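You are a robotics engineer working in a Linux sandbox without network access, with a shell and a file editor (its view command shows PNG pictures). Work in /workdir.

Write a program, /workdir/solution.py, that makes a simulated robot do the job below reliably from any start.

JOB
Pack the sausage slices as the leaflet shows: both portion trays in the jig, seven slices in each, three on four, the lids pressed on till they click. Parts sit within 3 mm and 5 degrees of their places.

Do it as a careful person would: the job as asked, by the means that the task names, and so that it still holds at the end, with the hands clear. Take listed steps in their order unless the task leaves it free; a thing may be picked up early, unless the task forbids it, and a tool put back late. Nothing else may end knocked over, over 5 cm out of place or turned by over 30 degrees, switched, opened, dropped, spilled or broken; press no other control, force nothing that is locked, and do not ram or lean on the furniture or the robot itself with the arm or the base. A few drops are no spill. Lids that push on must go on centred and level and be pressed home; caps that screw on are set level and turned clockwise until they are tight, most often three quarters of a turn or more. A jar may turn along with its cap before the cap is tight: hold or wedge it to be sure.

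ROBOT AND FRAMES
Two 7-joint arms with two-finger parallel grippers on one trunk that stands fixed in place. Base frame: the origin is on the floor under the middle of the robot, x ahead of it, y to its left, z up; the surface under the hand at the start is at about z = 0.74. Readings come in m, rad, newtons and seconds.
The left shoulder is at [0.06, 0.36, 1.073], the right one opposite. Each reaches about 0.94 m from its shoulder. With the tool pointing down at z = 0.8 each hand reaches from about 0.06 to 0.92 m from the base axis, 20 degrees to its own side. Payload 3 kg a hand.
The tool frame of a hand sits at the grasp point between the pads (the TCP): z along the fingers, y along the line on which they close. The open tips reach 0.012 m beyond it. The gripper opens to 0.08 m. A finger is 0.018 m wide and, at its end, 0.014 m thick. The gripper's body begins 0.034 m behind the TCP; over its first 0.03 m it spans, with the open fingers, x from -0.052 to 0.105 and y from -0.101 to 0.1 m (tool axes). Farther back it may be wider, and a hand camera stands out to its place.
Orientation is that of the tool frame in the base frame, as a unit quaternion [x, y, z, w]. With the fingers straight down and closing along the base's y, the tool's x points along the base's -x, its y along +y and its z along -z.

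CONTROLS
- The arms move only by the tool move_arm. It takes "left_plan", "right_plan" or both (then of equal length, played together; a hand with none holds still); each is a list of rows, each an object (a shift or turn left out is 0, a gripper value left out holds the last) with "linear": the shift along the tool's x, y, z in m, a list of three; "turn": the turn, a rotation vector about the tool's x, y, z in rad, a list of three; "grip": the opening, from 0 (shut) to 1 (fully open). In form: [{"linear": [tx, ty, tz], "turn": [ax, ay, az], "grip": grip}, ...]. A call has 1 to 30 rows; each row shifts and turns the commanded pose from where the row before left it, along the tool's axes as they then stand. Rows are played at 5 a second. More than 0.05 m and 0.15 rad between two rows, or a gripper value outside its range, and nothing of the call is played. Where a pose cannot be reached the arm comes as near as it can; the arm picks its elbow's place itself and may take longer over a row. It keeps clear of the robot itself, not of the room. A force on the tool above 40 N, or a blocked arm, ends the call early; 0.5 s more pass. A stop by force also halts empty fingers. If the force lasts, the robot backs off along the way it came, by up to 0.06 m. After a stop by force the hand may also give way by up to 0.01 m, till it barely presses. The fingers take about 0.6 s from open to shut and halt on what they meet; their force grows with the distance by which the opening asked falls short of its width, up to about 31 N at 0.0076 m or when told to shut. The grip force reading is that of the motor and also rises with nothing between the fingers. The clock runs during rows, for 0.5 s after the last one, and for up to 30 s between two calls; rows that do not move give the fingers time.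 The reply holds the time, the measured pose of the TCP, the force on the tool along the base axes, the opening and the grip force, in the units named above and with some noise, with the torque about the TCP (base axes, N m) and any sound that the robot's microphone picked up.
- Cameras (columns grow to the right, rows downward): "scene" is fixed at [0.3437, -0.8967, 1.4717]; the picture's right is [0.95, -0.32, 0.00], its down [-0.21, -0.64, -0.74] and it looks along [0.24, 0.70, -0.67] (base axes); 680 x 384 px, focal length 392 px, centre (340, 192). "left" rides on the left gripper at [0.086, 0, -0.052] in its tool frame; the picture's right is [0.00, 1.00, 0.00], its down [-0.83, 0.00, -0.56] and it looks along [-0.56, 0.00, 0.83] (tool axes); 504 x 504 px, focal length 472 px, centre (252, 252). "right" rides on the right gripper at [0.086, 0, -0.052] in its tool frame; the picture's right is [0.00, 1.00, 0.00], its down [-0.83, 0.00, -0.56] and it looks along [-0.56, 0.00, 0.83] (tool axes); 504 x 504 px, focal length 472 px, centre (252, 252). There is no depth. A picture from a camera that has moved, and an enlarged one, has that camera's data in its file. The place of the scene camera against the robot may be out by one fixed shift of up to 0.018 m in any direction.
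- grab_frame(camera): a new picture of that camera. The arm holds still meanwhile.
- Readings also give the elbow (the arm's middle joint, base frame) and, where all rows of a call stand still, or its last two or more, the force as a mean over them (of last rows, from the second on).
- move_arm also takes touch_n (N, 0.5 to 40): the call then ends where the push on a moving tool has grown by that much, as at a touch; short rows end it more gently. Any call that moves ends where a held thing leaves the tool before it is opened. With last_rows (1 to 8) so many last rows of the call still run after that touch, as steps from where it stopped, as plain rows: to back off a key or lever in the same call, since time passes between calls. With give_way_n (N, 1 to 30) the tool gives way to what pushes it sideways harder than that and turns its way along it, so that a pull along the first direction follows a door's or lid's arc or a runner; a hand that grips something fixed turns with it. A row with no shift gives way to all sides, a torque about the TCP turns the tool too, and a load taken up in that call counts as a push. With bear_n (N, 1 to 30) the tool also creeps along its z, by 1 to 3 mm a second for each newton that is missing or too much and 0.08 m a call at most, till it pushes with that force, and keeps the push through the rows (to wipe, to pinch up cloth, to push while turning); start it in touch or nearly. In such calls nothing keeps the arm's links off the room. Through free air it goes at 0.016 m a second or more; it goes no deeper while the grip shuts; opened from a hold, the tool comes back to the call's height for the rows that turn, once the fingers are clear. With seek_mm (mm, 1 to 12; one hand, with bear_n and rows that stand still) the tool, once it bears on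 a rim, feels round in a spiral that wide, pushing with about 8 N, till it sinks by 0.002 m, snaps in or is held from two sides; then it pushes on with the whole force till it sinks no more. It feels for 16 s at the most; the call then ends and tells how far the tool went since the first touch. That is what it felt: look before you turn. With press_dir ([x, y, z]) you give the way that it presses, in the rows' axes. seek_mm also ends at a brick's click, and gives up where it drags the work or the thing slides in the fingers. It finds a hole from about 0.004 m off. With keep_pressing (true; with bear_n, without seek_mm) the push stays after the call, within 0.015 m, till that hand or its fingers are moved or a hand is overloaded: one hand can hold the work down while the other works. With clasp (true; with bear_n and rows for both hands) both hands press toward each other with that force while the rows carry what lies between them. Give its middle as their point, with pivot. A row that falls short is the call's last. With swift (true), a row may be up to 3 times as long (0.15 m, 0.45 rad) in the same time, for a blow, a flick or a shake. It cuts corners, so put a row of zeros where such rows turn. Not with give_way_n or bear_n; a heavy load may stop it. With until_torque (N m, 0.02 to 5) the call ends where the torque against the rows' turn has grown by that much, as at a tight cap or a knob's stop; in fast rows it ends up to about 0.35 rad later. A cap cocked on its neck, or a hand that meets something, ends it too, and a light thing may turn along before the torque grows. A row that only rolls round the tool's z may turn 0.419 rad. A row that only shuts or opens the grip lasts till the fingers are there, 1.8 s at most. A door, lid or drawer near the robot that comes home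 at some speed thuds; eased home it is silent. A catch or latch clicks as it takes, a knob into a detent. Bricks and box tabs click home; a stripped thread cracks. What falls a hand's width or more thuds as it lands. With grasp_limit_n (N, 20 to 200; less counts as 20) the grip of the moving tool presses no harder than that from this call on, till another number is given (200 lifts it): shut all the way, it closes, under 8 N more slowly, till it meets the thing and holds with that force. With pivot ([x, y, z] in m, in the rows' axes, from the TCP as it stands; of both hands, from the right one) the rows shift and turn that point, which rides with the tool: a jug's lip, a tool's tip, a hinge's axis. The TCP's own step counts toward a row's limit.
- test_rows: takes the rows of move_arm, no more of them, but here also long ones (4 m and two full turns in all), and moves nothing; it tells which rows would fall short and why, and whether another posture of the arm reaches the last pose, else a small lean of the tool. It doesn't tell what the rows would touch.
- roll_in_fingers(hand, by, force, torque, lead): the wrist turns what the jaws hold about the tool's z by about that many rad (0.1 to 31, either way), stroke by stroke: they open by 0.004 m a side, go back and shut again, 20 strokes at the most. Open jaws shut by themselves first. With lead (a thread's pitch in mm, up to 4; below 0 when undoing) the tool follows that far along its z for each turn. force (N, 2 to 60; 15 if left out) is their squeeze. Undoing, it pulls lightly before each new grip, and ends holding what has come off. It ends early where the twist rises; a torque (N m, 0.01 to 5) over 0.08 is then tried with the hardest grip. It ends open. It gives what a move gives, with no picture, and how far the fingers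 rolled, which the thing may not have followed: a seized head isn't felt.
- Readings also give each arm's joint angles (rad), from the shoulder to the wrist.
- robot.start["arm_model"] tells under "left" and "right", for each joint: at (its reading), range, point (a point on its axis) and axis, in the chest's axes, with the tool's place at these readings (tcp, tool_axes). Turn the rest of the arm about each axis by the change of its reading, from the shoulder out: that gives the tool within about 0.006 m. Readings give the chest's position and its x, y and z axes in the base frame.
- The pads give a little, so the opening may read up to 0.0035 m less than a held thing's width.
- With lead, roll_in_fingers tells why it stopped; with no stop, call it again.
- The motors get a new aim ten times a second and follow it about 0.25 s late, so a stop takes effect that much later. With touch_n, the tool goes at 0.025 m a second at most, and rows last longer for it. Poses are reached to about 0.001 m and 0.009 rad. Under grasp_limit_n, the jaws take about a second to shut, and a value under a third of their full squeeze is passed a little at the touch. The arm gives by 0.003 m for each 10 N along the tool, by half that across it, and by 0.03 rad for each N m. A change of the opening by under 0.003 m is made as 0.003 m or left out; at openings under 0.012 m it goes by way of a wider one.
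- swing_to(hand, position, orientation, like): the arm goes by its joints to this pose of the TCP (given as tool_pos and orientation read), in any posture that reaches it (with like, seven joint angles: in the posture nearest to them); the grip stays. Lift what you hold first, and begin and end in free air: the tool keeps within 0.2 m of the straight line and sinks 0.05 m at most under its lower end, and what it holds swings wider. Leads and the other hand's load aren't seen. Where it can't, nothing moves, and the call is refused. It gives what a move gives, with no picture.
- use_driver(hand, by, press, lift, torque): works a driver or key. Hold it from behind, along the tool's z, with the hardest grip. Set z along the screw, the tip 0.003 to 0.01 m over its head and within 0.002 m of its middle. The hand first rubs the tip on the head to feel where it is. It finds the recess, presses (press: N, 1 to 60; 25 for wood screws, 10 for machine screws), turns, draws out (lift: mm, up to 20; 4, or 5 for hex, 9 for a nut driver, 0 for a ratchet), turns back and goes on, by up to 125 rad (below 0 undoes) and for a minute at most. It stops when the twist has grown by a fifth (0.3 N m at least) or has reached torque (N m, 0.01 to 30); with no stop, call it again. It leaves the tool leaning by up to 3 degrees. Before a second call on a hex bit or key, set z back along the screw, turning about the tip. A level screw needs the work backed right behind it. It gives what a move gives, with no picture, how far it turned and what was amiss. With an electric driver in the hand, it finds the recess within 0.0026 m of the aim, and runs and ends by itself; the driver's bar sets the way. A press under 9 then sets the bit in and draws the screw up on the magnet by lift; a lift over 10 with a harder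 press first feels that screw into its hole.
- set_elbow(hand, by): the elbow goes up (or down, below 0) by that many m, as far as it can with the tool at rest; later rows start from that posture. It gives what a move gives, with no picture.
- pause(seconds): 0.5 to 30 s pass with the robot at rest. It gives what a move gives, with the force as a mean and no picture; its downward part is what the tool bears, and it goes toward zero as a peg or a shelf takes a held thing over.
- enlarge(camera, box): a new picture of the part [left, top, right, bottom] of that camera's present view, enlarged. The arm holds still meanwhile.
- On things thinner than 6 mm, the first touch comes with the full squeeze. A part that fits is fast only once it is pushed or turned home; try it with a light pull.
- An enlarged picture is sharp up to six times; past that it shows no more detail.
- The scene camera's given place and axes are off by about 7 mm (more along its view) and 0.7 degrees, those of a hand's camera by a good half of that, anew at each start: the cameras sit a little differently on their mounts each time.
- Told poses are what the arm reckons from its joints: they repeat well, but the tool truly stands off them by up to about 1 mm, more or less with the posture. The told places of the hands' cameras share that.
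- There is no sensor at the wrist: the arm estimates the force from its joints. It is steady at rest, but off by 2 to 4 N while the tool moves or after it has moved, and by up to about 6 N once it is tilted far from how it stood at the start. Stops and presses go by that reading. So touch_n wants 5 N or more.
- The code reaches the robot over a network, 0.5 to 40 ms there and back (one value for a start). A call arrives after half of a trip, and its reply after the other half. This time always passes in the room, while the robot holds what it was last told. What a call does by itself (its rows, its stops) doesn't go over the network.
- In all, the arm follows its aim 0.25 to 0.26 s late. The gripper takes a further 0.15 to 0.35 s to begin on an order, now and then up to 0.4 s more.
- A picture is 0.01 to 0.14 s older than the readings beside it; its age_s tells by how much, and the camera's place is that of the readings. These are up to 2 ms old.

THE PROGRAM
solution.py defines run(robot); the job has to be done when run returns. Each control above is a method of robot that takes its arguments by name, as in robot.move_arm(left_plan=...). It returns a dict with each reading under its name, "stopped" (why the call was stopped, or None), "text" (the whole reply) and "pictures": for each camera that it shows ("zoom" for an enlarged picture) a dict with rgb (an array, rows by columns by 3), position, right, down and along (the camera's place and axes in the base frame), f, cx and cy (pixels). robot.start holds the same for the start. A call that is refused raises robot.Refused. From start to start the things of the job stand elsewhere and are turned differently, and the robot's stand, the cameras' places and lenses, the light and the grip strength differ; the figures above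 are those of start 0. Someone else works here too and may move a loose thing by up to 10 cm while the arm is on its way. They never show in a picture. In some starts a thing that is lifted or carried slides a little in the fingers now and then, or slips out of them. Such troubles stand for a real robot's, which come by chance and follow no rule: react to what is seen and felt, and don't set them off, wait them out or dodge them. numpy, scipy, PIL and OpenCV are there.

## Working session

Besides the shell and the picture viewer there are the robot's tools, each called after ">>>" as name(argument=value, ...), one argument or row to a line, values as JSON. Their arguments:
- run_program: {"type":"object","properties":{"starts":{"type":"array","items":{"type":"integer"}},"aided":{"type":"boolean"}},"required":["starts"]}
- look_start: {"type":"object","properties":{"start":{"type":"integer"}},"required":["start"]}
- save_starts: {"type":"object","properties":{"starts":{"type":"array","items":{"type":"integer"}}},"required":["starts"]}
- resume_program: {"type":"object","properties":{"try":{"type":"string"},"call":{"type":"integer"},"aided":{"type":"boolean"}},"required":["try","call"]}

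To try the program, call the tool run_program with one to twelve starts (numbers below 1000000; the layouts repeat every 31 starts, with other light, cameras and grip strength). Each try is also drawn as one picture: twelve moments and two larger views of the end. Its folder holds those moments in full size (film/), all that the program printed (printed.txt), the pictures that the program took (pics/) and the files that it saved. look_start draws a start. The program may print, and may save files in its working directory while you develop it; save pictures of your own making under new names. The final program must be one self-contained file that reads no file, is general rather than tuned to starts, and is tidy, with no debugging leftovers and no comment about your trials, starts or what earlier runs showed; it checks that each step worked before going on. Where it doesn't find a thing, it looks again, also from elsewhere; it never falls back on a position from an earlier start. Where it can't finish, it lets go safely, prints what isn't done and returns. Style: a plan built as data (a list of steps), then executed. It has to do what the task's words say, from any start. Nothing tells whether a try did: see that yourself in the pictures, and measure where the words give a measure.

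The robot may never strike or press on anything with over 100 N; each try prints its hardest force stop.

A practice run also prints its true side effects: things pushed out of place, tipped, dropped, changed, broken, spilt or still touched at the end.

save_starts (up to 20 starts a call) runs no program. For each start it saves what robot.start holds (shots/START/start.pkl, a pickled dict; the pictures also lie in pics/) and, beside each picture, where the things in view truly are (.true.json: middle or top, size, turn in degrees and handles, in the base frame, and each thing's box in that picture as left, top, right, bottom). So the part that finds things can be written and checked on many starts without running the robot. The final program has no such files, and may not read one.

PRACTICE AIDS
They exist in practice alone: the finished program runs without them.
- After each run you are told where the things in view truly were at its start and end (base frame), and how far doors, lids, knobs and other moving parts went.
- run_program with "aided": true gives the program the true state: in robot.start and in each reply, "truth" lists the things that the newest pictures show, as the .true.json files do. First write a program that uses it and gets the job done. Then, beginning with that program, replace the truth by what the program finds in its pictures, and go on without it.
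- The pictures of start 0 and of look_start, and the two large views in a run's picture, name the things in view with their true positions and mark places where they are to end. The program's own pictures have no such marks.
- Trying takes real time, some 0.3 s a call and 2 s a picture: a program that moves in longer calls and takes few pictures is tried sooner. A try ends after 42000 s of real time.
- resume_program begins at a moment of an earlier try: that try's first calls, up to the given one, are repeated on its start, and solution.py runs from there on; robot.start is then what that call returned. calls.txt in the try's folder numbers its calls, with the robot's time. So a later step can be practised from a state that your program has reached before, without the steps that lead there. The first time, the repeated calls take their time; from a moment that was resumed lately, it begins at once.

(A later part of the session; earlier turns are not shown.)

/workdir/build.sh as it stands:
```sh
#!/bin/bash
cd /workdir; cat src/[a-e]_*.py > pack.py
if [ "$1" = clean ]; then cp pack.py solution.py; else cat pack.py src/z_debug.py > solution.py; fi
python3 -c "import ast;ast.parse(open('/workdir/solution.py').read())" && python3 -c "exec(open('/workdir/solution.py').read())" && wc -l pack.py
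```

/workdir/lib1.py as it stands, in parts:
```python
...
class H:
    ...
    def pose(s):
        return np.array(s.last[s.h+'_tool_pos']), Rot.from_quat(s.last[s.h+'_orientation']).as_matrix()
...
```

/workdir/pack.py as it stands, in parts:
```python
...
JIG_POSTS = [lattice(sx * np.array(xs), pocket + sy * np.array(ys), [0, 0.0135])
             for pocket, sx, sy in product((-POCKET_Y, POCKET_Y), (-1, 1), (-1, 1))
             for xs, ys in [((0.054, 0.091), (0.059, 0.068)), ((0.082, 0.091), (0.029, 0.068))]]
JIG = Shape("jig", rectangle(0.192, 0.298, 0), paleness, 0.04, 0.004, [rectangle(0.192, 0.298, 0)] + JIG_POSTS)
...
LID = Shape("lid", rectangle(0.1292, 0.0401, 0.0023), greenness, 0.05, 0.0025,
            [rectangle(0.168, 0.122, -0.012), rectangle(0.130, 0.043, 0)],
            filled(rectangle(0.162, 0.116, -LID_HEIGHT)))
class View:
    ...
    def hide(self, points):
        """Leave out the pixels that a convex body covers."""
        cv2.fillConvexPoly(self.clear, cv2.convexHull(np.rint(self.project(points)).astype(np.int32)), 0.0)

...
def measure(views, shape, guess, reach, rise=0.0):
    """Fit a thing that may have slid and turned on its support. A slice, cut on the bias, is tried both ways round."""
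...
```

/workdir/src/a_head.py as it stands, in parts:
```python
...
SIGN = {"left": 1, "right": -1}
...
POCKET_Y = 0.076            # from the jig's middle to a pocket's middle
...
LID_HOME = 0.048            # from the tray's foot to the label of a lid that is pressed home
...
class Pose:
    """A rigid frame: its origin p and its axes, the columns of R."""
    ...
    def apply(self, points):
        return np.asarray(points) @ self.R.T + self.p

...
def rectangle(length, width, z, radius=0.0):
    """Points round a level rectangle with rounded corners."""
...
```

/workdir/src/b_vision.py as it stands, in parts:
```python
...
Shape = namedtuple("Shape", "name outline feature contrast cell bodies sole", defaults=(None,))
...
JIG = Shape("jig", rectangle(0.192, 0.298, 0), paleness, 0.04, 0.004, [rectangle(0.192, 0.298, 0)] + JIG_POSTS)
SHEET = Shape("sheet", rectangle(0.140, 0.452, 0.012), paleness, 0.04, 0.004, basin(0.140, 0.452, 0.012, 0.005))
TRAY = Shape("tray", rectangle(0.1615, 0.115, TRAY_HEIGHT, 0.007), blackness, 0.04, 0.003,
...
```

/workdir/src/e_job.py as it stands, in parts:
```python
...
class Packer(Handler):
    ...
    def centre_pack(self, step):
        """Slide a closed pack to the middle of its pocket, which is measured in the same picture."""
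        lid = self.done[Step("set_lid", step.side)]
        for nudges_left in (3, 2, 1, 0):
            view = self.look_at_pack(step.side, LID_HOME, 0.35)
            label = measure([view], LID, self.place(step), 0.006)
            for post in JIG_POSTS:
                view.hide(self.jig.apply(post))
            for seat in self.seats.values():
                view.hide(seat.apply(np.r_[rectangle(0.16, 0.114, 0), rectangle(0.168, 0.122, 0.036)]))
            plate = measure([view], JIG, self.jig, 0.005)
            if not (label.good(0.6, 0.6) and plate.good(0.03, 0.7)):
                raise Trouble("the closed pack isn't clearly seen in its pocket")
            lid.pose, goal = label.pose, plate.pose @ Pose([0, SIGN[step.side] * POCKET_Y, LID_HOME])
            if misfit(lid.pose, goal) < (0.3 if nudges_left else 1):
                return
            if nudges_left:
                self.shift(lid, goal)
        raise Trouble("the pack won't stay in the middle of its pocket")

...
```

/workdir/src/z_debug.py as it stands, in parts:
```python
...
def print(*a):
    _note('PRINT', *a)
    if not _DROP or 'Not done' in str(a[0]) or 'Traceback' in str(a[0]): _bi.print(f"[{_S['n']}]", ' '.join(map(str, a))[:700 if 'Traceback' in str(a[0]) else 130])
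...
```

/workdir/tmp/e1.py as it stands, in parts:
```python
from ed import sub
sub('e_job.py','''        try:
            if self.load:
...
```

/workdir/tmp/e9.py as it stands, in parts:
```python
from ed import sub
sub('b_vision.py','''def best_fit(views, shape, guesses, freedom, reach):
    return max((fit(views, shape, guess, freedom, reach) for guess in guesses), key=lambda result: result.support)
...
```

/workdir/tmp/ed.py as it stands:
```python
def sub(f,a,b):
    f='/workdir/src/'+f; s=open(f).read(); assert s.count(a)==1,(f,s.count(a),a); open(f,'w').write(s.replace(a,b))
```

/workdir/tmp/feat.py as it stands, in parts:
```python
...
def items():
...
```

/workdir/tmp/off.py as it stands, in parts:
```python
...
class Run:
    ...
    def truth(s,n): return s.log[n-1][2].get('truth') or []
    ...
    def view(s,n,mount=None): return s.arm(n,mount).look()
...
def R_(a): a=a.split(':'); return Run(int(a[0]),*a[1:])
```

```bash
cd /workdir/tmp && python3 endstat.py; cat ../runs/031_start31/printed.txt | head; tail -30 ../runs/031_start31/notes.txt; cat off.py
```

```text
side -1 tray [-0.0833  0.5333] [0.2764 0.3727]
   -3 16 rel mean [ 0.44 -0.13] sd [0.46 0.99]
   -2 16 rel mean [0.13 0.44] sd [0.6 0.7]
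   -1 16 rel mean [0.19 0.31] sd [0.66 0.77]
   0 16 rel mean [0.06 0.19] sd [0.56 0.63]
   1 16 rel mean [-0.06  0.19] sd [0.53 0.73]
   2 16 rel mean [-0.19 -0.  ] sd [0.68 0.79]
   3 16 rel mean [-0.31 -0.13] sd [0.61 1.05]
side 1 tray [-0.5833 -0.6333] [0.7592 0.4714]
   -3 16 rel mean [0.5  0.31] sd [0.56 0.92]
   -2 16 rel mean [0.44 0.12] sd [0.43 0.7 ]
   -1 16 rel mean [0.44 0.  ] sd [0.53 0.71]
   0 16 rel mean [-0.13  0.31] sd [0.6  0.58]
   1 16 rel mean [ 0.   -0.06] sd [0.56 0.9 ]
   2 16 rel mean [-0.19  0.  ] sd [0.46 0.5 ]
   3 16 rel mean [-0.25  0.19] sd [0.5  0.81]
rel [2.0156 2.0156 2.0156 2.0156 2.0156 2.0156 2.0616 2.0616 2.136  2.136  2.136  2.136 ]
abs [1.8581 2.1101 2.119  2.2699 2.3135 2.3135 2.3135 2.3537 2.3537 2.3564 2.4398 2.7663] 168
[ 547] gauge_seat left
[ 551]     measure tray moved [0.3, -0.9, -0.0] 0.0 seen 1.00 sup 0.92 ERR [0.6, -0.9, 0.7] 0.1 tilt 0/0
[ 554]     measure tray moved [-0.0, 0.2, -0.0] -0.0 seen 1.00 sup 0.91 ERR [0.3, 0.2, 0.7] 0.1 tilt 0/0
[ 556]     measure lid moved [-0.4, 0.5, -0.0] 0.1 seen 1.00 sup 0.93 
[ 560]     measure lid moved [0.4, -0.9, -0.0] -0.1 seen 1.00 sup 0.95 
[ 560]     grasp left [564.0, 380.0, 765.0] [172.0, -0.0, -0.0] open 0.062 hold [0.0, 0.0, -2.0]
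[ 564]     pinch 0.037 16.5
[ 566]     in hand
[ 567]     best_fit lid moved [-0.0, -1.1, -0.1] -0.0 seen 0.44 sup 1.00 
[ 574]     measure lid moved [-0.1, 0.1, -0.2] -0.2 seen 1.00 sup 1.00 
[ 574] press_lid  left
[ 576]     left STOP stopped in row 15 (left hand): the force on the tool changed by as much as was asked; the commanded pose now lies on the row's line, as far along as t  [582.5, -3.6, 806.0] [-0.4, 1.5, 1.1] 0.013
[ 587]     left   ['heard: snap'] [582.5, -4.5, 804.5] [-6.6, 5.1, 20.9] 0.013
[ 589] centre_pack  right
[ 591]     measure lid moved [-0.7, 0.6, -0.0] -0.1 seen 1.00 sup 0.90 
[ 591]     measure jig moved [-0.2, 0.2, -0.0] 0.0 seen 0.35 sup 1.00 
[ 591] centre_pack  left
[ 593]     measure lid moved [-0.3, 0.5, -0.0] -0.1 seen 1.00 sup 0.94 
[ 593]     measure jig moved [-0.6, -0.7, -0.0] -0.1 seen 0.36 sup 1.00 
[ 593]     SHIFT lid [-1.0, -0.8, 0.0]
[ 594]     grasp left [582.0, -3.0, 795.0] [-0.0, -0.0, -0.0] open 0.062 hold [0.0, 0.0, -2.0]
[ 598]     pinch 0.0434 17.3
[ 603]     measure lid moved [-2.0, 0.2, -0.0] -0.1 seen 1.00 sup 0.99 
[ 603]     measure jig moved [-0.0, -0.1, 0.0] 0.1 seen 0.26 sup 1.00 
[ 603]     SHIFT lid [1.2, 0.1, 0.0]
[ 604]     grasp left [580.0, -3.0, 795.0] [-0.0, 0.0, 0.0] open 0.062 hold [0.0, 0.0, -2.0]
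[ 608]     pinch 0.0434 17.4
[ 613]     measure lid moved [-0.6, -0.1, -0.0] -0.1 seen 1.00 sup 0.95 
[ 613]     measure jig moved [0.5, 0.1, -0.0] 0.1 seen 0.27 sup 1.00 
[ 614] real 1245 s drops 0
import sys,pickle,json,time,glob
from PIL import Image
exec(open('/workdir/pack.py').read())
np.set_printoptions(precision=4,suppress=True,linewidth=170)
class Run:
    def __init__(s,n,st='*'):
        s.dir=glob.glob(f'/workdir/runs/{n:03d}_start{st}')[0]; s.start,s.log=pickle.load(open(s.dir+'/log.pkl','rb'))
        files=sorted(glob.glob(s.dir+'/pics/*.png'),key=lambda f:int(f.split('/')[-1].split('_')[0]))[3:]
        s.file=dict(zip([i+1 for i,(nm,k,r) in enumerate(s.log) if r.get('pictures')],files))
        s.notes=open(s.dir+'/notes.txt').read().split('\n'); s.mount={}; s.jig={}
        side=None
        for l in s.notes:
            w=l[7:].split()
            if w[:1]==['calibrate']: side=w[1]
            if w[:1]==['mount']:
                s.mount[side]=np.array(eval(l[l.index('mount')+5:l.index('jig')]))/1000
                s.jig[side]=Pose.of(np.array(eval(l[l.index("jig")+3:l.rindex("]")+1]))/1000,float(w[-1]))
    def side(s,n): return s.log[n-1][1]['camera']
    def pic(s,n):
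        p=dict(s.log[n-1][2]['pictures'][s.side(n)]); p['rgb']=np.array(Image.open(s.file[n]).convert('RGB')); return p
    def truth(s,n): return s.log[n-1][2].get('truth') or []
    def arm(s,n,mount=None):
        side=s.side(n); run=s
        class R:
            start=next((r for nm,k,r in s.log[n-1::-1] if nm=='move_arm'),s.start)
            def grab_frame(self,camera): return {'pictures':{camera:run.pic(n)}}
        a=Arm(R(),side); a.mount=(s.mount.get(side,np.zeros(6)) if mount is None else mount).copy(); a.base=s.jig['right']@s.jig[side].inverse() if side in s.jig else a.base; return a
    def view(s,n,mount=None): return s.arm(n,mount).look()
def tpose(t):
    n=t['name']; dz=0.011 if 'lid' in n else -0.016 if 'tray' in n else 0
    return Pose.of(np.array(t["centre"])+[0,0,dz],np.radians(t['yaw']+(0 if 'slice' in n else 90)))
def tshape(t): n=t['name']; return LID if 'lid' in n else TRAY if 'tray' in n else SLICE if 'slice' in n else None
def draw(v,items=(),scale=1,gain=1,reach=0.0015):
    im=np.clip(v.rgb*gain*(0.6+0.4*v.clear[...,None]),0,255).astype('u1'); im=cv2.resize(im,None,fx=scale,fy=scale,interpolation=cv2.INTER_CUBIC)
    for sh,pose in items:
        P,N=silhouette(v,pose.apply(sh.outline)); off,found,seen,span,sc=edges(v,sh,P,N,reach)
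        for p,o,f,se,n,k in zip(v.project(P),off,found,seen,N,sc):
            ok=f and abs(o)<max(1.8,0.0008*k)
            cv2.circle(im,tuple(np.rint((p+0.5)*scale-0.5).astype(int).tolist()),1,(0,255,0) if ok else (255,255,0) if se else (0,0,255),-1)
    return im
def tile(ims,n,out='/workdir/tmp/a.png',labels=None):
    H=max(i.shape[0] for i in ims);W=max(i.shape[1] for i in ims)
    C=np.zeros((-(-len(ims)//n)*H,n*W,3),np.uint8)
    for k,i in enumerate(ims):
        i=np.ascontiguousarray(i)
        if labels: cv2.putText(i,str(labels[k]),(4,14),0,0.45,(255,255,0),1)
        C[k//n*H:k//n*H+i.shape[0],k%n*W:k%n*W+i.shape[1]]=i
    Image.fromarray(C).save(out)
def show(f): return f"{np.round(f.pose.p*1000,1)} {np.degrees(f.pose.yaw):.1f} seen {f.seen:.2f} sup {f.support:.2f}"

def R_(a): a=a.split(':'); return Run(int(a[0]),*a[1:])
```

```bash
cd /workdir/tmp && cat > cp.py <<'E'
from off import *
import re
out={}
SH={'std':JIG,'small':JIG._replace(outline=rectangle(0.1917,0.2972,0))}
for d in sorted(glob.glob('/workdir/runs/029_*')+glob.glob('/workdir/runs/03[01]*')):
    b=d.split('/')[-1]; r=R_(f"{int(b[:3])}:{b.split('start')[1]}")
    J=r.jig['right']; c=np.array([0.582+0.05*round((J.p[0]-0.582)/0.05),-0.0787+0.05*round((J.p[1]+0.0787)/0.05)])
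    side=None; last={}
    for l in r.notes:
        w=l[7:].split()
        if w[:1]==['centre_pack']: side=w[1]
        if side and w[:2]==['measure','jig']: last[side]=int(l[1:5])
    for side,n in last.items():
        sg=SIGN[side]; v=r.view(n); seats=[J@Pose([0,s*POCKET_Y,0]) for s in (-1,1)]
        seat=J@Pose([0,sg*POCKET_Y,LID_HOME])
        label=measure([v],LID,seat,0.006)
        for post in JIG_POSTS: v.hide(J.apply(post))
        for s in seats: v.hide(s.apply(np.r_[rectangle(0.16,0.114,0),rectangle(0.168,0.122,0.036)]))
        T=[t for t in r.truth(n) if t['name']=='portion tray']
        if not T: continue
        tr=min(T,key=lambda t:np.linalg.norm(np.array(t['centre'][:2])-seat.p[:2])); true=np.array(tr['centre'][:2])-c-[0,sg*0.076]
        for k,sh in SH.items():
            p=measure([v],sh,J,0.005); e=(label.pose.p-(p.pose@Pose([0,sg*POCKET_Y,0])).p)[:2]
            out.setdefault((k,side),[]).append([*(e-true)*1000,p.support])
for k,v in out.items(): print(k,len(v),np.round(np.mean(v,0),2),np.round(np.std(v,0),2))
E
python3 cp.py
```

```text
('std', 'right') 12 [ 0.25 -0.32  1.  ] [0.19 0.38 0.  ]
('small', 'right') 12 [0.34 0.08 1.  ] [0.19 0.38 0.  ]
('std', 'left') 12 [0.51 0.58 1.  ] [0.41 0.29 0.  ]
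('small', 'left') 12 [0.62 0.19 1.  ] [0.41 0.29 0.  ]
```

```bash
cd /workdir/tmp && python3 - <<'E'
from ed import sub
sub('e_job.py','plate = measure([view], JIG, self.jig, 0.005)','plate = measure([view], FILLED_JIG, self.jig, 0.005)')
sub('b_vision.py','''SHEET = Shape(''','''FILLED_JIG = JIG._replace(outline=rectangle(0.192, 0.297, 0))       # what shows of the plate beside closed packs
SHEET = Shape(''')
E
cd /workdir && ./build.sh clean && awk 'length>120' solution.py | wc -l && grep -n "FILLED_JIG" solution.py && python3 -m pyflakes solution.py; cp solution.py old/clean_032.py
```

```text
1352 pack.py
0
214:FILLED_JIG = JIG._replace(outline=rectangle(0.192, 0.297, 0))       # what shows of the plate beside closed packs
1214:            plate = measure([view], FILLED_JIG, self.jig, 0.005)
python3.13: No module named pyflakes
```

>>> run_program(
  starts=[20,21,22,23,24],
)

```text
start 20: the program ran to its end; ended at 1079 s after 657 calls; force stops 0; side effects: none; picture: runs/032_start20/film.png
truly, at the start (base frame, m): portion tray middle [0.628, 0.122, 0.756], turned -78.0 degrees; frozen sausage slice middle [0.808, 0.314, 0.749], turned 0.0 degrees; frozen sausage slice middle [0.804, 0.253, 0.749], turned 178.0 degrees; frozen sausage slice middle [0.814, 0.192, 0.749], turned 5.0 degrees; frozen sausage slice middle [0.814, 0.131, 0.749], turned -177.0 degrees; frozen sausage slice middle [0.813, 0.07, 0.749], turned 5.0 degrees; frozen sausage slice middle [0.819, 0.009, 0.749], turned 177.0 degrees; frozen sausage slice middle [0.82, -0.052, 0.749], turned -2.0 degrees; portion tray middle [0.572, -0.396, 0.756], turned 64.0 degrees; frozen sausage slice middle [0.832, -0.195, 0.749], turned -1.0 degrees; frozen sausage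 slice middle [0.824, -0.256, 0.749], turned 179.0 degrees; frozen sausage slice middle [0.819, -0.317, 0.749], turned -5.0 degrees; frozen sausage slice middle [0.822, -0.378, 0.749], turned 174.0 degrees; frozen sausage slice middle [0.812, -0.439, 0.749], turned -9.0 degrees; frozen sausage slice middle [0.81, -0.5, 0.749], turned 175.0 degrees; frozen sausage slice middle [0.799, -0.56, 0.749], turned -3.0 degrees
truly, at the end (base frame, m): portion tray middle [0.632, -0.054, 0.76], turned -90.0 degrees; frozen sausage slice middle [0.651, -0.054, 0.753], turned -89.0 degrees; frozen sausage slice middle [0.575, -0.054, 0.753], turned -88.0 degrees; frozen sausage slice middle [0.689, -0.054, 0.753], turned -90.0 degrees; frozen sausage slice middle [0.613, -0.053, 0.753], turned -89.0 degrees; frozen sausage slice middle [0.593, -0.054, 0.764], turned -90.0 degrees; frozen sausage slice middle [0.67, -0.053, 0.764], turned -89.0 degrees; frozen sausage slice middle [0.631, -0.054, 0.764], turned -90.0 degrees; portion tray middle [0.632, -0.205, 0.76], turned 90.0 degrees; frozen sausage slice middle [0.632, -0.205, 0.764], turned -90.0 degrees; frozen sausage slice middle [0.594, -0.205, 0.764], turned -91.0 degrees; frozen sausage slice middle [0.69, -0.205, 0.753], turned -91.0 degrees; frozen sausage slice middle [0.613, -0.205, 0.753], turned -90.0 degrees; frozen sausage slice middle [0.574, -0.206, 0.753], turned -89.0 degrees; frozen sausage slice middle [0.652, -0.206, 0.753], turned -90.0 degrees; frozen sausage slice middle [0.671, -0.205, 0.764], turned -90.0 degrees

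start 21: the program ran to its end; ended at 1063 s after 625 calls; force stops 0; side effects: none; picture: runs/032_start21/film.png
truly, at the start (base frame, m): portion tray middle [0.499, 0.152, 0.756], turned -71.0 degrees; frozen sausage slice middle [0.756, 0.372, 0.749], turned 0.0 degrees; frozen sausage slice middle [0.752, 0.311, 0.749], turned 178.0 degrees; frozen sausage slice middle [0.762, 0.25, 0.749], turned 5.0 degrees; frozen sausage slice middle [0.762, 0.189, 0.749], turned -176.0 degrees; frozen sausage slice middle [0.763, 0.128, 0.749], turned 5.0 degrees; frozen sausage slice middle [0.769, 0.067, 0.749], turned 178.0 degrees; frozen sausage slice middle [0.77, 0.006, 0.749], turned -2.0 degrees; portion tray middle [0.569, -0.307, 0.756], turned -91.0 degrees; frozen sausage slice middle [0.783, -0.157, 0.749], turned 2.0 degrees; frozen sausage slice middle [0.778, -0.218, 0.749], turned -178.0 degrees; frozen sausage slice middle [0.777, -0.279, 0.749], turned -2.0 degrees; frozen sausage slice middle [0.783, -0.34, 0.749], turned 178.0 degrees; frozen sausage slice middle [0.777, -0.401, 0.749], turned -5.0 degrees; frozen sausage slice middle [0.778, -0.462, 0.749], turned 179.0 degrees; frozen sausage slice middle [0.77, -0.523, 0.749], turned 1.0 degrees
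truly, at the end (base frame, m): portion tray middle [0.582, -0.003, 0.76], turned -90.0 degrees; frozen sausage slice middle [0.621, -0.004, 0.764], turned -90.0 degrees; frozen sausage slice middle [0.525, -0.003, 0.753], turned -90.0 degrees; frozen sausage slice middle [0.639, -0.003, 0.753], turned -90.0 degrees; frozen sausage slice middle [0.563, -0.002, 0.753], turned -90.0 degrees; frozen sausage slice middle [0.601, -0.003, 0.753], turned -90.0 degrees; frozen sausage slice middle [0.544, -0.003, 0.764], turned -90.0 degrees; frozen sausage slice middle [0.582, -0.003, 0.764], turned -90.0 degrees; portion tray middle [0.582, -0.155, 0.76], turned -90.0 degrees; frozen sausage slice middle [0.582, -0.154, 0.764], turned -90.0 degrees; frozen sausage slice middle [0.544, -0.154, 0.764], turned -91.0 degrees; frozen sausage slice middle [0.639, -0.154, 0.753], turned -91.0 degrees; frozen sausage slice middle [0.562, -0.155, 0.753], turned -90.0 degrees; frozen sausage slice middle [0.523, -0.154, 0.753], turned -90.0 degrees; frozen sausage slice middle [0.601, -0.155, 0.753], turned -90.0 degrees; frozen sausage slice middle [0.619, -0.154, 0.764], turned -90.0 degrees
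lay_slice right 1 -1: the right arm was stopped: stopped in row 13 (right hand): the held thing left the tool; the commanded pose is now the measured one

start 22: the program ran to its end; ended at 1060 s after 644 calls; force stops 0; side effects: none; picture: runs/032_start22/film.png
truly, at the start (base frame, m): portion tray middle [0.591, 0.155, 0.756], turned -91.0 degrees; frozen sausage slice middle [0.835, 0.37, 0.749], turned -3.0 degrees; frozen sausage slice middle [0.827, 0.309, 0.749], turned 175.0 degrees; frozen sausage slice middle [0.834, 0.248, 0.749], turned 2.0 degrees; frozen sausage slice middle [0.831, 0.187, 0.749], turned -180.0 degrees; frozen sausage slice middle [0.827, 0.126, 0.749], turned 2.0 degrees; frozen sausage slice middle [0.83, 0.065, 0.749], turned 174.0 degrees; frozen sausage slice middle [0.828, 0.004, 0.749], turned -5.0 degrees; portion tray middle [0.42, -0.226, 0.756], turned -96.0 degrees; frozen sausage slice middle [0.824, -0.165, 0.749], turned -6.0 degrees; frozen sausage slice middle [0.811, -0.224, 0.749], turned 174.0 degrees; frozen sausage slice middle [0.802, -0.284, 0.749], turned -10.0 degrees; frozen sausage slice middle [0.799, -0.346, 0.749], turned 170.0 degrees; frozen sausage slice middle [0.784, -0.405, 0.749], turned -13.0 degrees; frozen sausage slice middle [0.778, -0.466, 0.749], turned 171.0 degrees; frozen sausage slice middle [0.762, -0.525, 0.749], turned -7.0 degrees
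truly, at the end (base frame, m): portion tray middle [0.631, -0.003, 0.76], turned -90.0 degrees; frozen sausage slice middle [0.613, -0.004, 0.753], turned -91.0 degrees; frozen sausage slice middle [0.573, -0.004, 0.753], turned -90.0 degrees; frozen sausage slice middle [0.688, -0.002, 0.753], turned -91.0 degrees; frozen sausage slice middle [0.65, -0.004, 0.753], turned -90.0 degrees; frozen sausage slice middle [0.593, -0.003, 0.764], turned -90.0 degrees; frozen sausage slice middle [0.67, -0.004, 0.764], turned -90.0 degrees; frozen sausage slice middle [0.631, -0.003, 0.764], turned -90.0 degrees; portion tray middle [0.631, -0.156, 0.76], turned -90.0 degrees; frozen sausage slice middle [0.63, -0.156, 0.764], turned -89.0 degrees; frozen sausage slice middle [0.592, -0.155, 0.764], turned -89.0 degrees; frozen sausage slice middle [0.65, -0.155, 0.753], turned -90.0 degrees; frozen sausage slice middle [0.612, -0.156, 0.753], turned -89.0 degrees; frozen sausage slice middle [0.688, -0.155, 0.753], turned -90.0 degrees; frozen sausage slice middle [0.573, -0.155, 0.753], turned -90.0 degrees; frozen sausage slice middle [0.669, -0.155, 0.764], turned -89.0 degrees

start 23: the program ran to its end; ended at 987 s after 605 calls; force stops 0; side effects: none; picture: runs/032_start23/film.png
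truly, at the start (base frame, m): portion tray middle [0.58, 0.133, 0.756], turned 85.0 degrees; frozen sausage slice middle [0.772, 0.286, 0.749], turned -2.0 degrees; frozen sausage slice middle [0.766, 0.225, 0.749], turned 176.0 degrees; frozen sausage slice middle [0.774, 0.164, 0.749], turned 3.0 degrees; frozen sausage slice middle [0.773, 0.103, 0.749], turned -178.0 degrees; frozen sausage slice middle [0.771, 0.042, 0.749], turned 4.0 degrees; frozen sausage slice middle [0.775, -0.019, 0.749], turned 176.0 degrees; frozen sausage slice middle [0.775, -0.08, 0.749], turned -4.0 degrees; portion tray middle [0.558, -0.366, 0.756], turned 102.0 degrees; frozen sausage slice middle [0.775, -0.184, 0.749], turned 3.0 degrees; frozen sausage slice middle [0.771, -0.245, 0.749], turned -177.0 degrees; frozen sausage slice middle [0.771, -0.306, 0.749], turned -2.0 degrees; frozen sausage slice middle [0.777, -0.367, 0.749], turned 178.0 degrees; frozen sausage slice middle [0.772, -0.428, 0.749], turned -5.0 degrees; frozen sausage slice middle [0.774, -0.489, 0.749], turned 179.0 degrees; frozen sausage slice middle [0.767, -0.55, 0.749], turned 1.0 degrees
truly, at the end (base frame, m): portion tray middle [0.582, -0.052, 0.76], turned 90.0 degrees; frozen sausage slice middle [0.619, -0.052, 0.764], turned -89.0 degrees; frozen sausage slice middle [0.524, -0.052, 0.753], turned -89.0 degrees; frozen sausage slice middle [0.639, -0.051, 0.753], turned -90.0 degrees; frozen sausage slice middle [0.563, -0.052, 0.753], turned -90.0 degrees; frozen sausage slice middle [0.601, -0.053, 0.753], turned -89.0 degrees; frozen sausage slice middle [0.582, -0.052, 0.764], turned -89.0 degrees; frozen sausage slice middle [0.543, -0.052, 0.764], turned -90.0 degrees;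 portion tray middle [0.581, -0.205, 0.76], turned 90.0 degrees; frozen sausage slice middle [0.619, -0.205, 0.764], turned -90.0 degrees; frozen sausage slice middle [0.6, -0.205, 0.753], turned -90.0 degrees; frozen sausage slice middle [0.523, -0.205, 0.753], turned -89.0 degrees; frozen sausage slice middle [0.562, -0.205, 0.753], turned -90.0 degrees; frozen sausage slice middle [0.638, -0.205, 0.753], turned -90.0 degrees; frozen sausage slice middle [0.543, -0.206, 0.764], turned -90.0 degrees; frozen sausage slice middle [0.581, -0.205, 0.764], turned -90.0 degrees

start 24: the program ran to its end; ended at 1107 s after 658 calls; force stops 0; side effects: none; picture: runs/032_start24/film.png
truly, at the start (base frame, m): portion tray middle [0.578, 0.12, 0.756], turned -86.0 degrees; frozen sausage slice middle [0.831, 0.292, 0.749], turned -1.0 degrees; frozen sausage slice middle [0.825, 0.231, 0.749], turned 177.0 degrees; frozen sausage slice middle [0.834, 0.17, 0.749], turned 4.0 degrees; frozen sausage slice middle [0.833, 0.109, 0.749], turned -178.0 degrees; frozen sausage slice middle [0.831, 0.048, 0.749], turned 4.0 degrees; frozen sausage slice middle [0.836, -0.013, 0.749], turned 176.0 degrees; frozen sausage slice middle [0.836, -0.074, 0.749], turned -3.0 degrees; portion tray middle [0.583, -0.378, 0.756], turned -102.0 degrees; frozen sausage slice middle [0.813, -0.205, 0.749], turned 5.0 degrees; frozen sausage slice middle [0.811, -0.266, 0.749], turned -175.0 degrees; frozen sausage slice middle [0.813, -0.327, 0.749], turned 1.0 degrees; frozen sausage slice middle [0.822, -0.388, 0.749], turned -179.0 degrees; frozen sausage slice middle [0.82, -0.449, 0.749], turned -2.0 degrees; frozen sausage slice middle [0.825, -0.51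, 0.749], turned -178.0 degrees; frozen sausage slice middle [0.82, -0.571, 0.749], turned 4.0 degrees
truly, at the end (base frame, m): portion tray middle [0.631, -0.053, 0.76], turned -90.0 degrees; frozen sausage slice middle [0.688, -0.051, 0.753], turned -90.0 degrees; frozen sausage slice middle [0.574, -0.052, 0.753], turned -89.0 degrees; frozen sausage slice middle [0.613, -0.052, 0.753], turned -90.0 degrees; frozen sausage slice middle [0.651, -0.052, 0.753], turned -90.0 degrees; frozen sausage slice middle [0.593, -0.052, 0.764], turned -90.0 degrees; frozen sausage slice middle [0.632, -0.052, 0.764], turned -90.0 degrees; frozen sausage slice middle [0.67, -0.052, 0.764], turned -90.0 degrees; portion tray middle [0.632, -0.206, 0.76], turned -90.0 degrees; frozen sausage slice middle [0.67, -0.206, 0.764], turned -90.0 degrees; frozen sausage slice middle [0.689, -0.206, 0.753], turned -91.0 degrees; frozen sausage slice middle [0.574, -0.206, 0.753], turned -90.0 degrees; frozen sausage slice middle [0.612, -0.207, 0.753], turned -90.0 degrees; frozen sausage slice middle [0.651, -0.206, 0.753], turned -90.0 degrees; frozen sausage slice middle [0.593, -0.206, 0.764], turned -90.0 degrees; frozen sausage slice middle [0.632, -0.206, 0.764], turned -90.0 degrees
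```

```bash
cd /workdir/runs && for d in 032_*; do echo $d; cat $d/printed.txt; grep -ci "snap\|click" $d/calls.txt; tail -3 $d/calls.txt | cut -c1-250; ls $d/pics | tail -4; done; head -5 032_start20/calls.txt | cut -c1-300
```

```text
032_start20
0
655 1075.0 s move_arm
656 1075.0 s grab_frame
657 1078.6 s move_arm
703_right.json
703_right.png
712_right.json
712_right.png
032_start21
lay_slice right 1 -1: the right arm was stopped: stopped in row 13 (right hand): the held thing left the tool; the commanded pose is now the measured one
0
623 1059.8 s move_arm
624 1059.9 s grab_frame
625 1063.4 s move_arm
677_left.json
677_left.png
679_left.json
679_left.png
032_start22
0
642 1056.2 s move_arm
643 1056.2 s grab_frame
644 1059.8 s move_arm
697_right.json
697_right.png
699_right.json
699_right.png
032_start23
0
603 983.6 s move_arm
604 983.6 s grab_frame
605 986.9 s move_arm
656_right.json
656_right.png
658_right.json
658_right.png
032_start24
0
656 1103.2 s move_arm
657 1103.2 s grab_frame
658 1106.8 s move_arm
712_right.json
712_right.png
714_right.json
714_right.png
1 2.5 s move_arm
2 4.2 s move_arm
3 4.2 s grab_frame
4 6.0 s move_arm
5 6.0 s grab_frame
```

View /workdir/runs/032_start20/film.png

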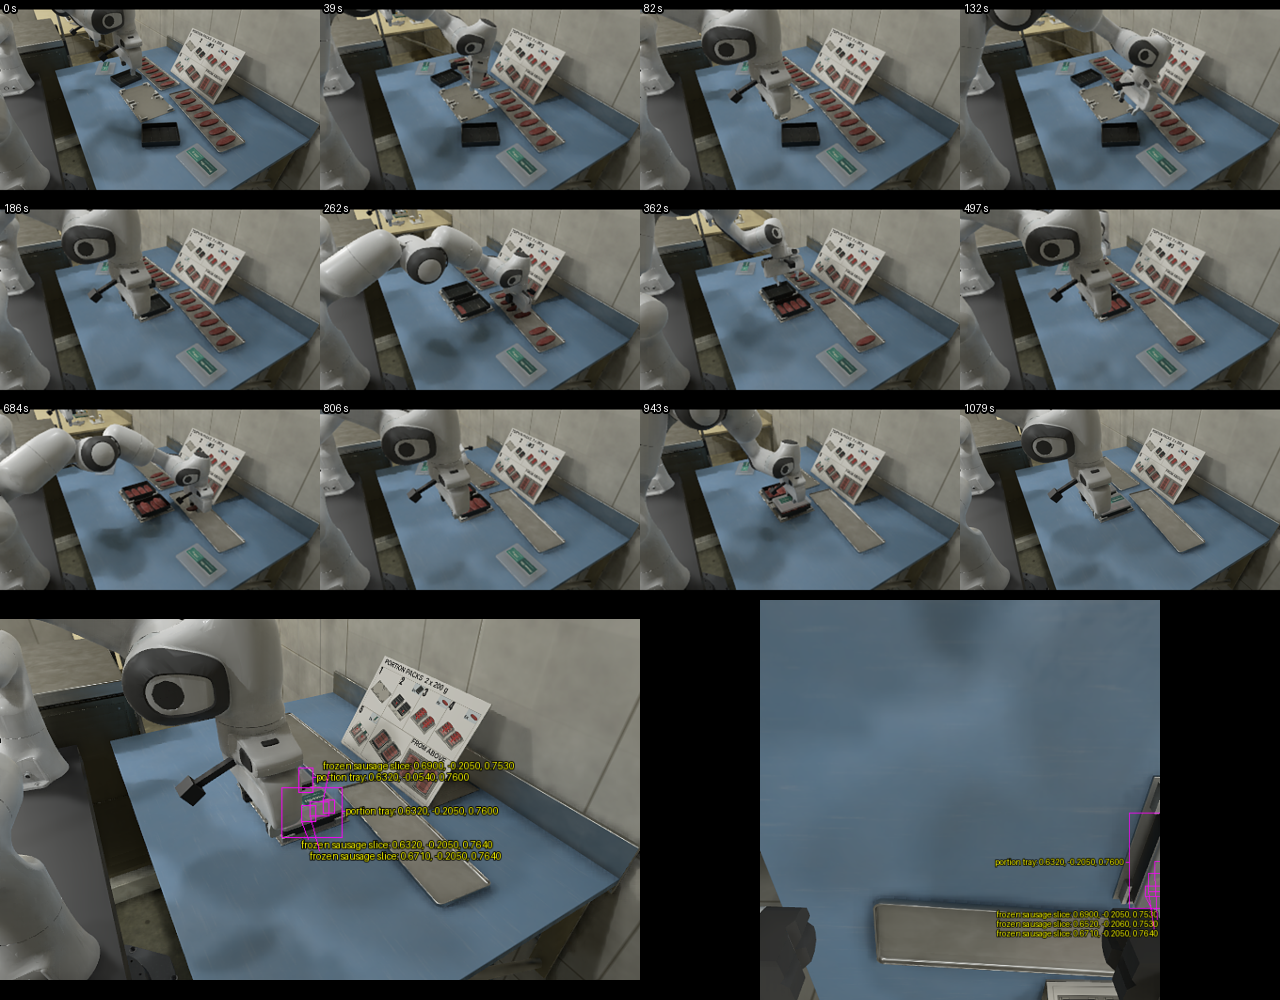

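```bash
cd /workdir/tmp && cat > lastpics.py <<'E'
import sys,glob,numpy as np,cv2
from PIL import Image
ds=[d for p in sys.argv[1:] for d in sorted(glob.glob(f'/workdir/runs/{p}'))]
ims=[]
for d in ds:
    f=sorted(glob.glob(d+'/pics/*.png'),key=lambda f:int(f.split('/')[-1].split('_')[0]))[-1]
    im=np.array(Image.open(f).convert('RGB')); cv2.putText(im,d.split('/')[-1],(6,18),0,0.55,(255,255,0),1); ims.append(im)
n=3; C=np.zeros((-(-len(ims)//n)*504,n*504,3),'u1')
for k,i in enumerate(ims): C[k//n*504:k//n*504+504,k%n*504:k%n*504+504]=i
Image.fromarray(C).save('/workdir/tmp/a.png')
E
python3 lastpics.py '032_*'
```

```text
(no output)
```

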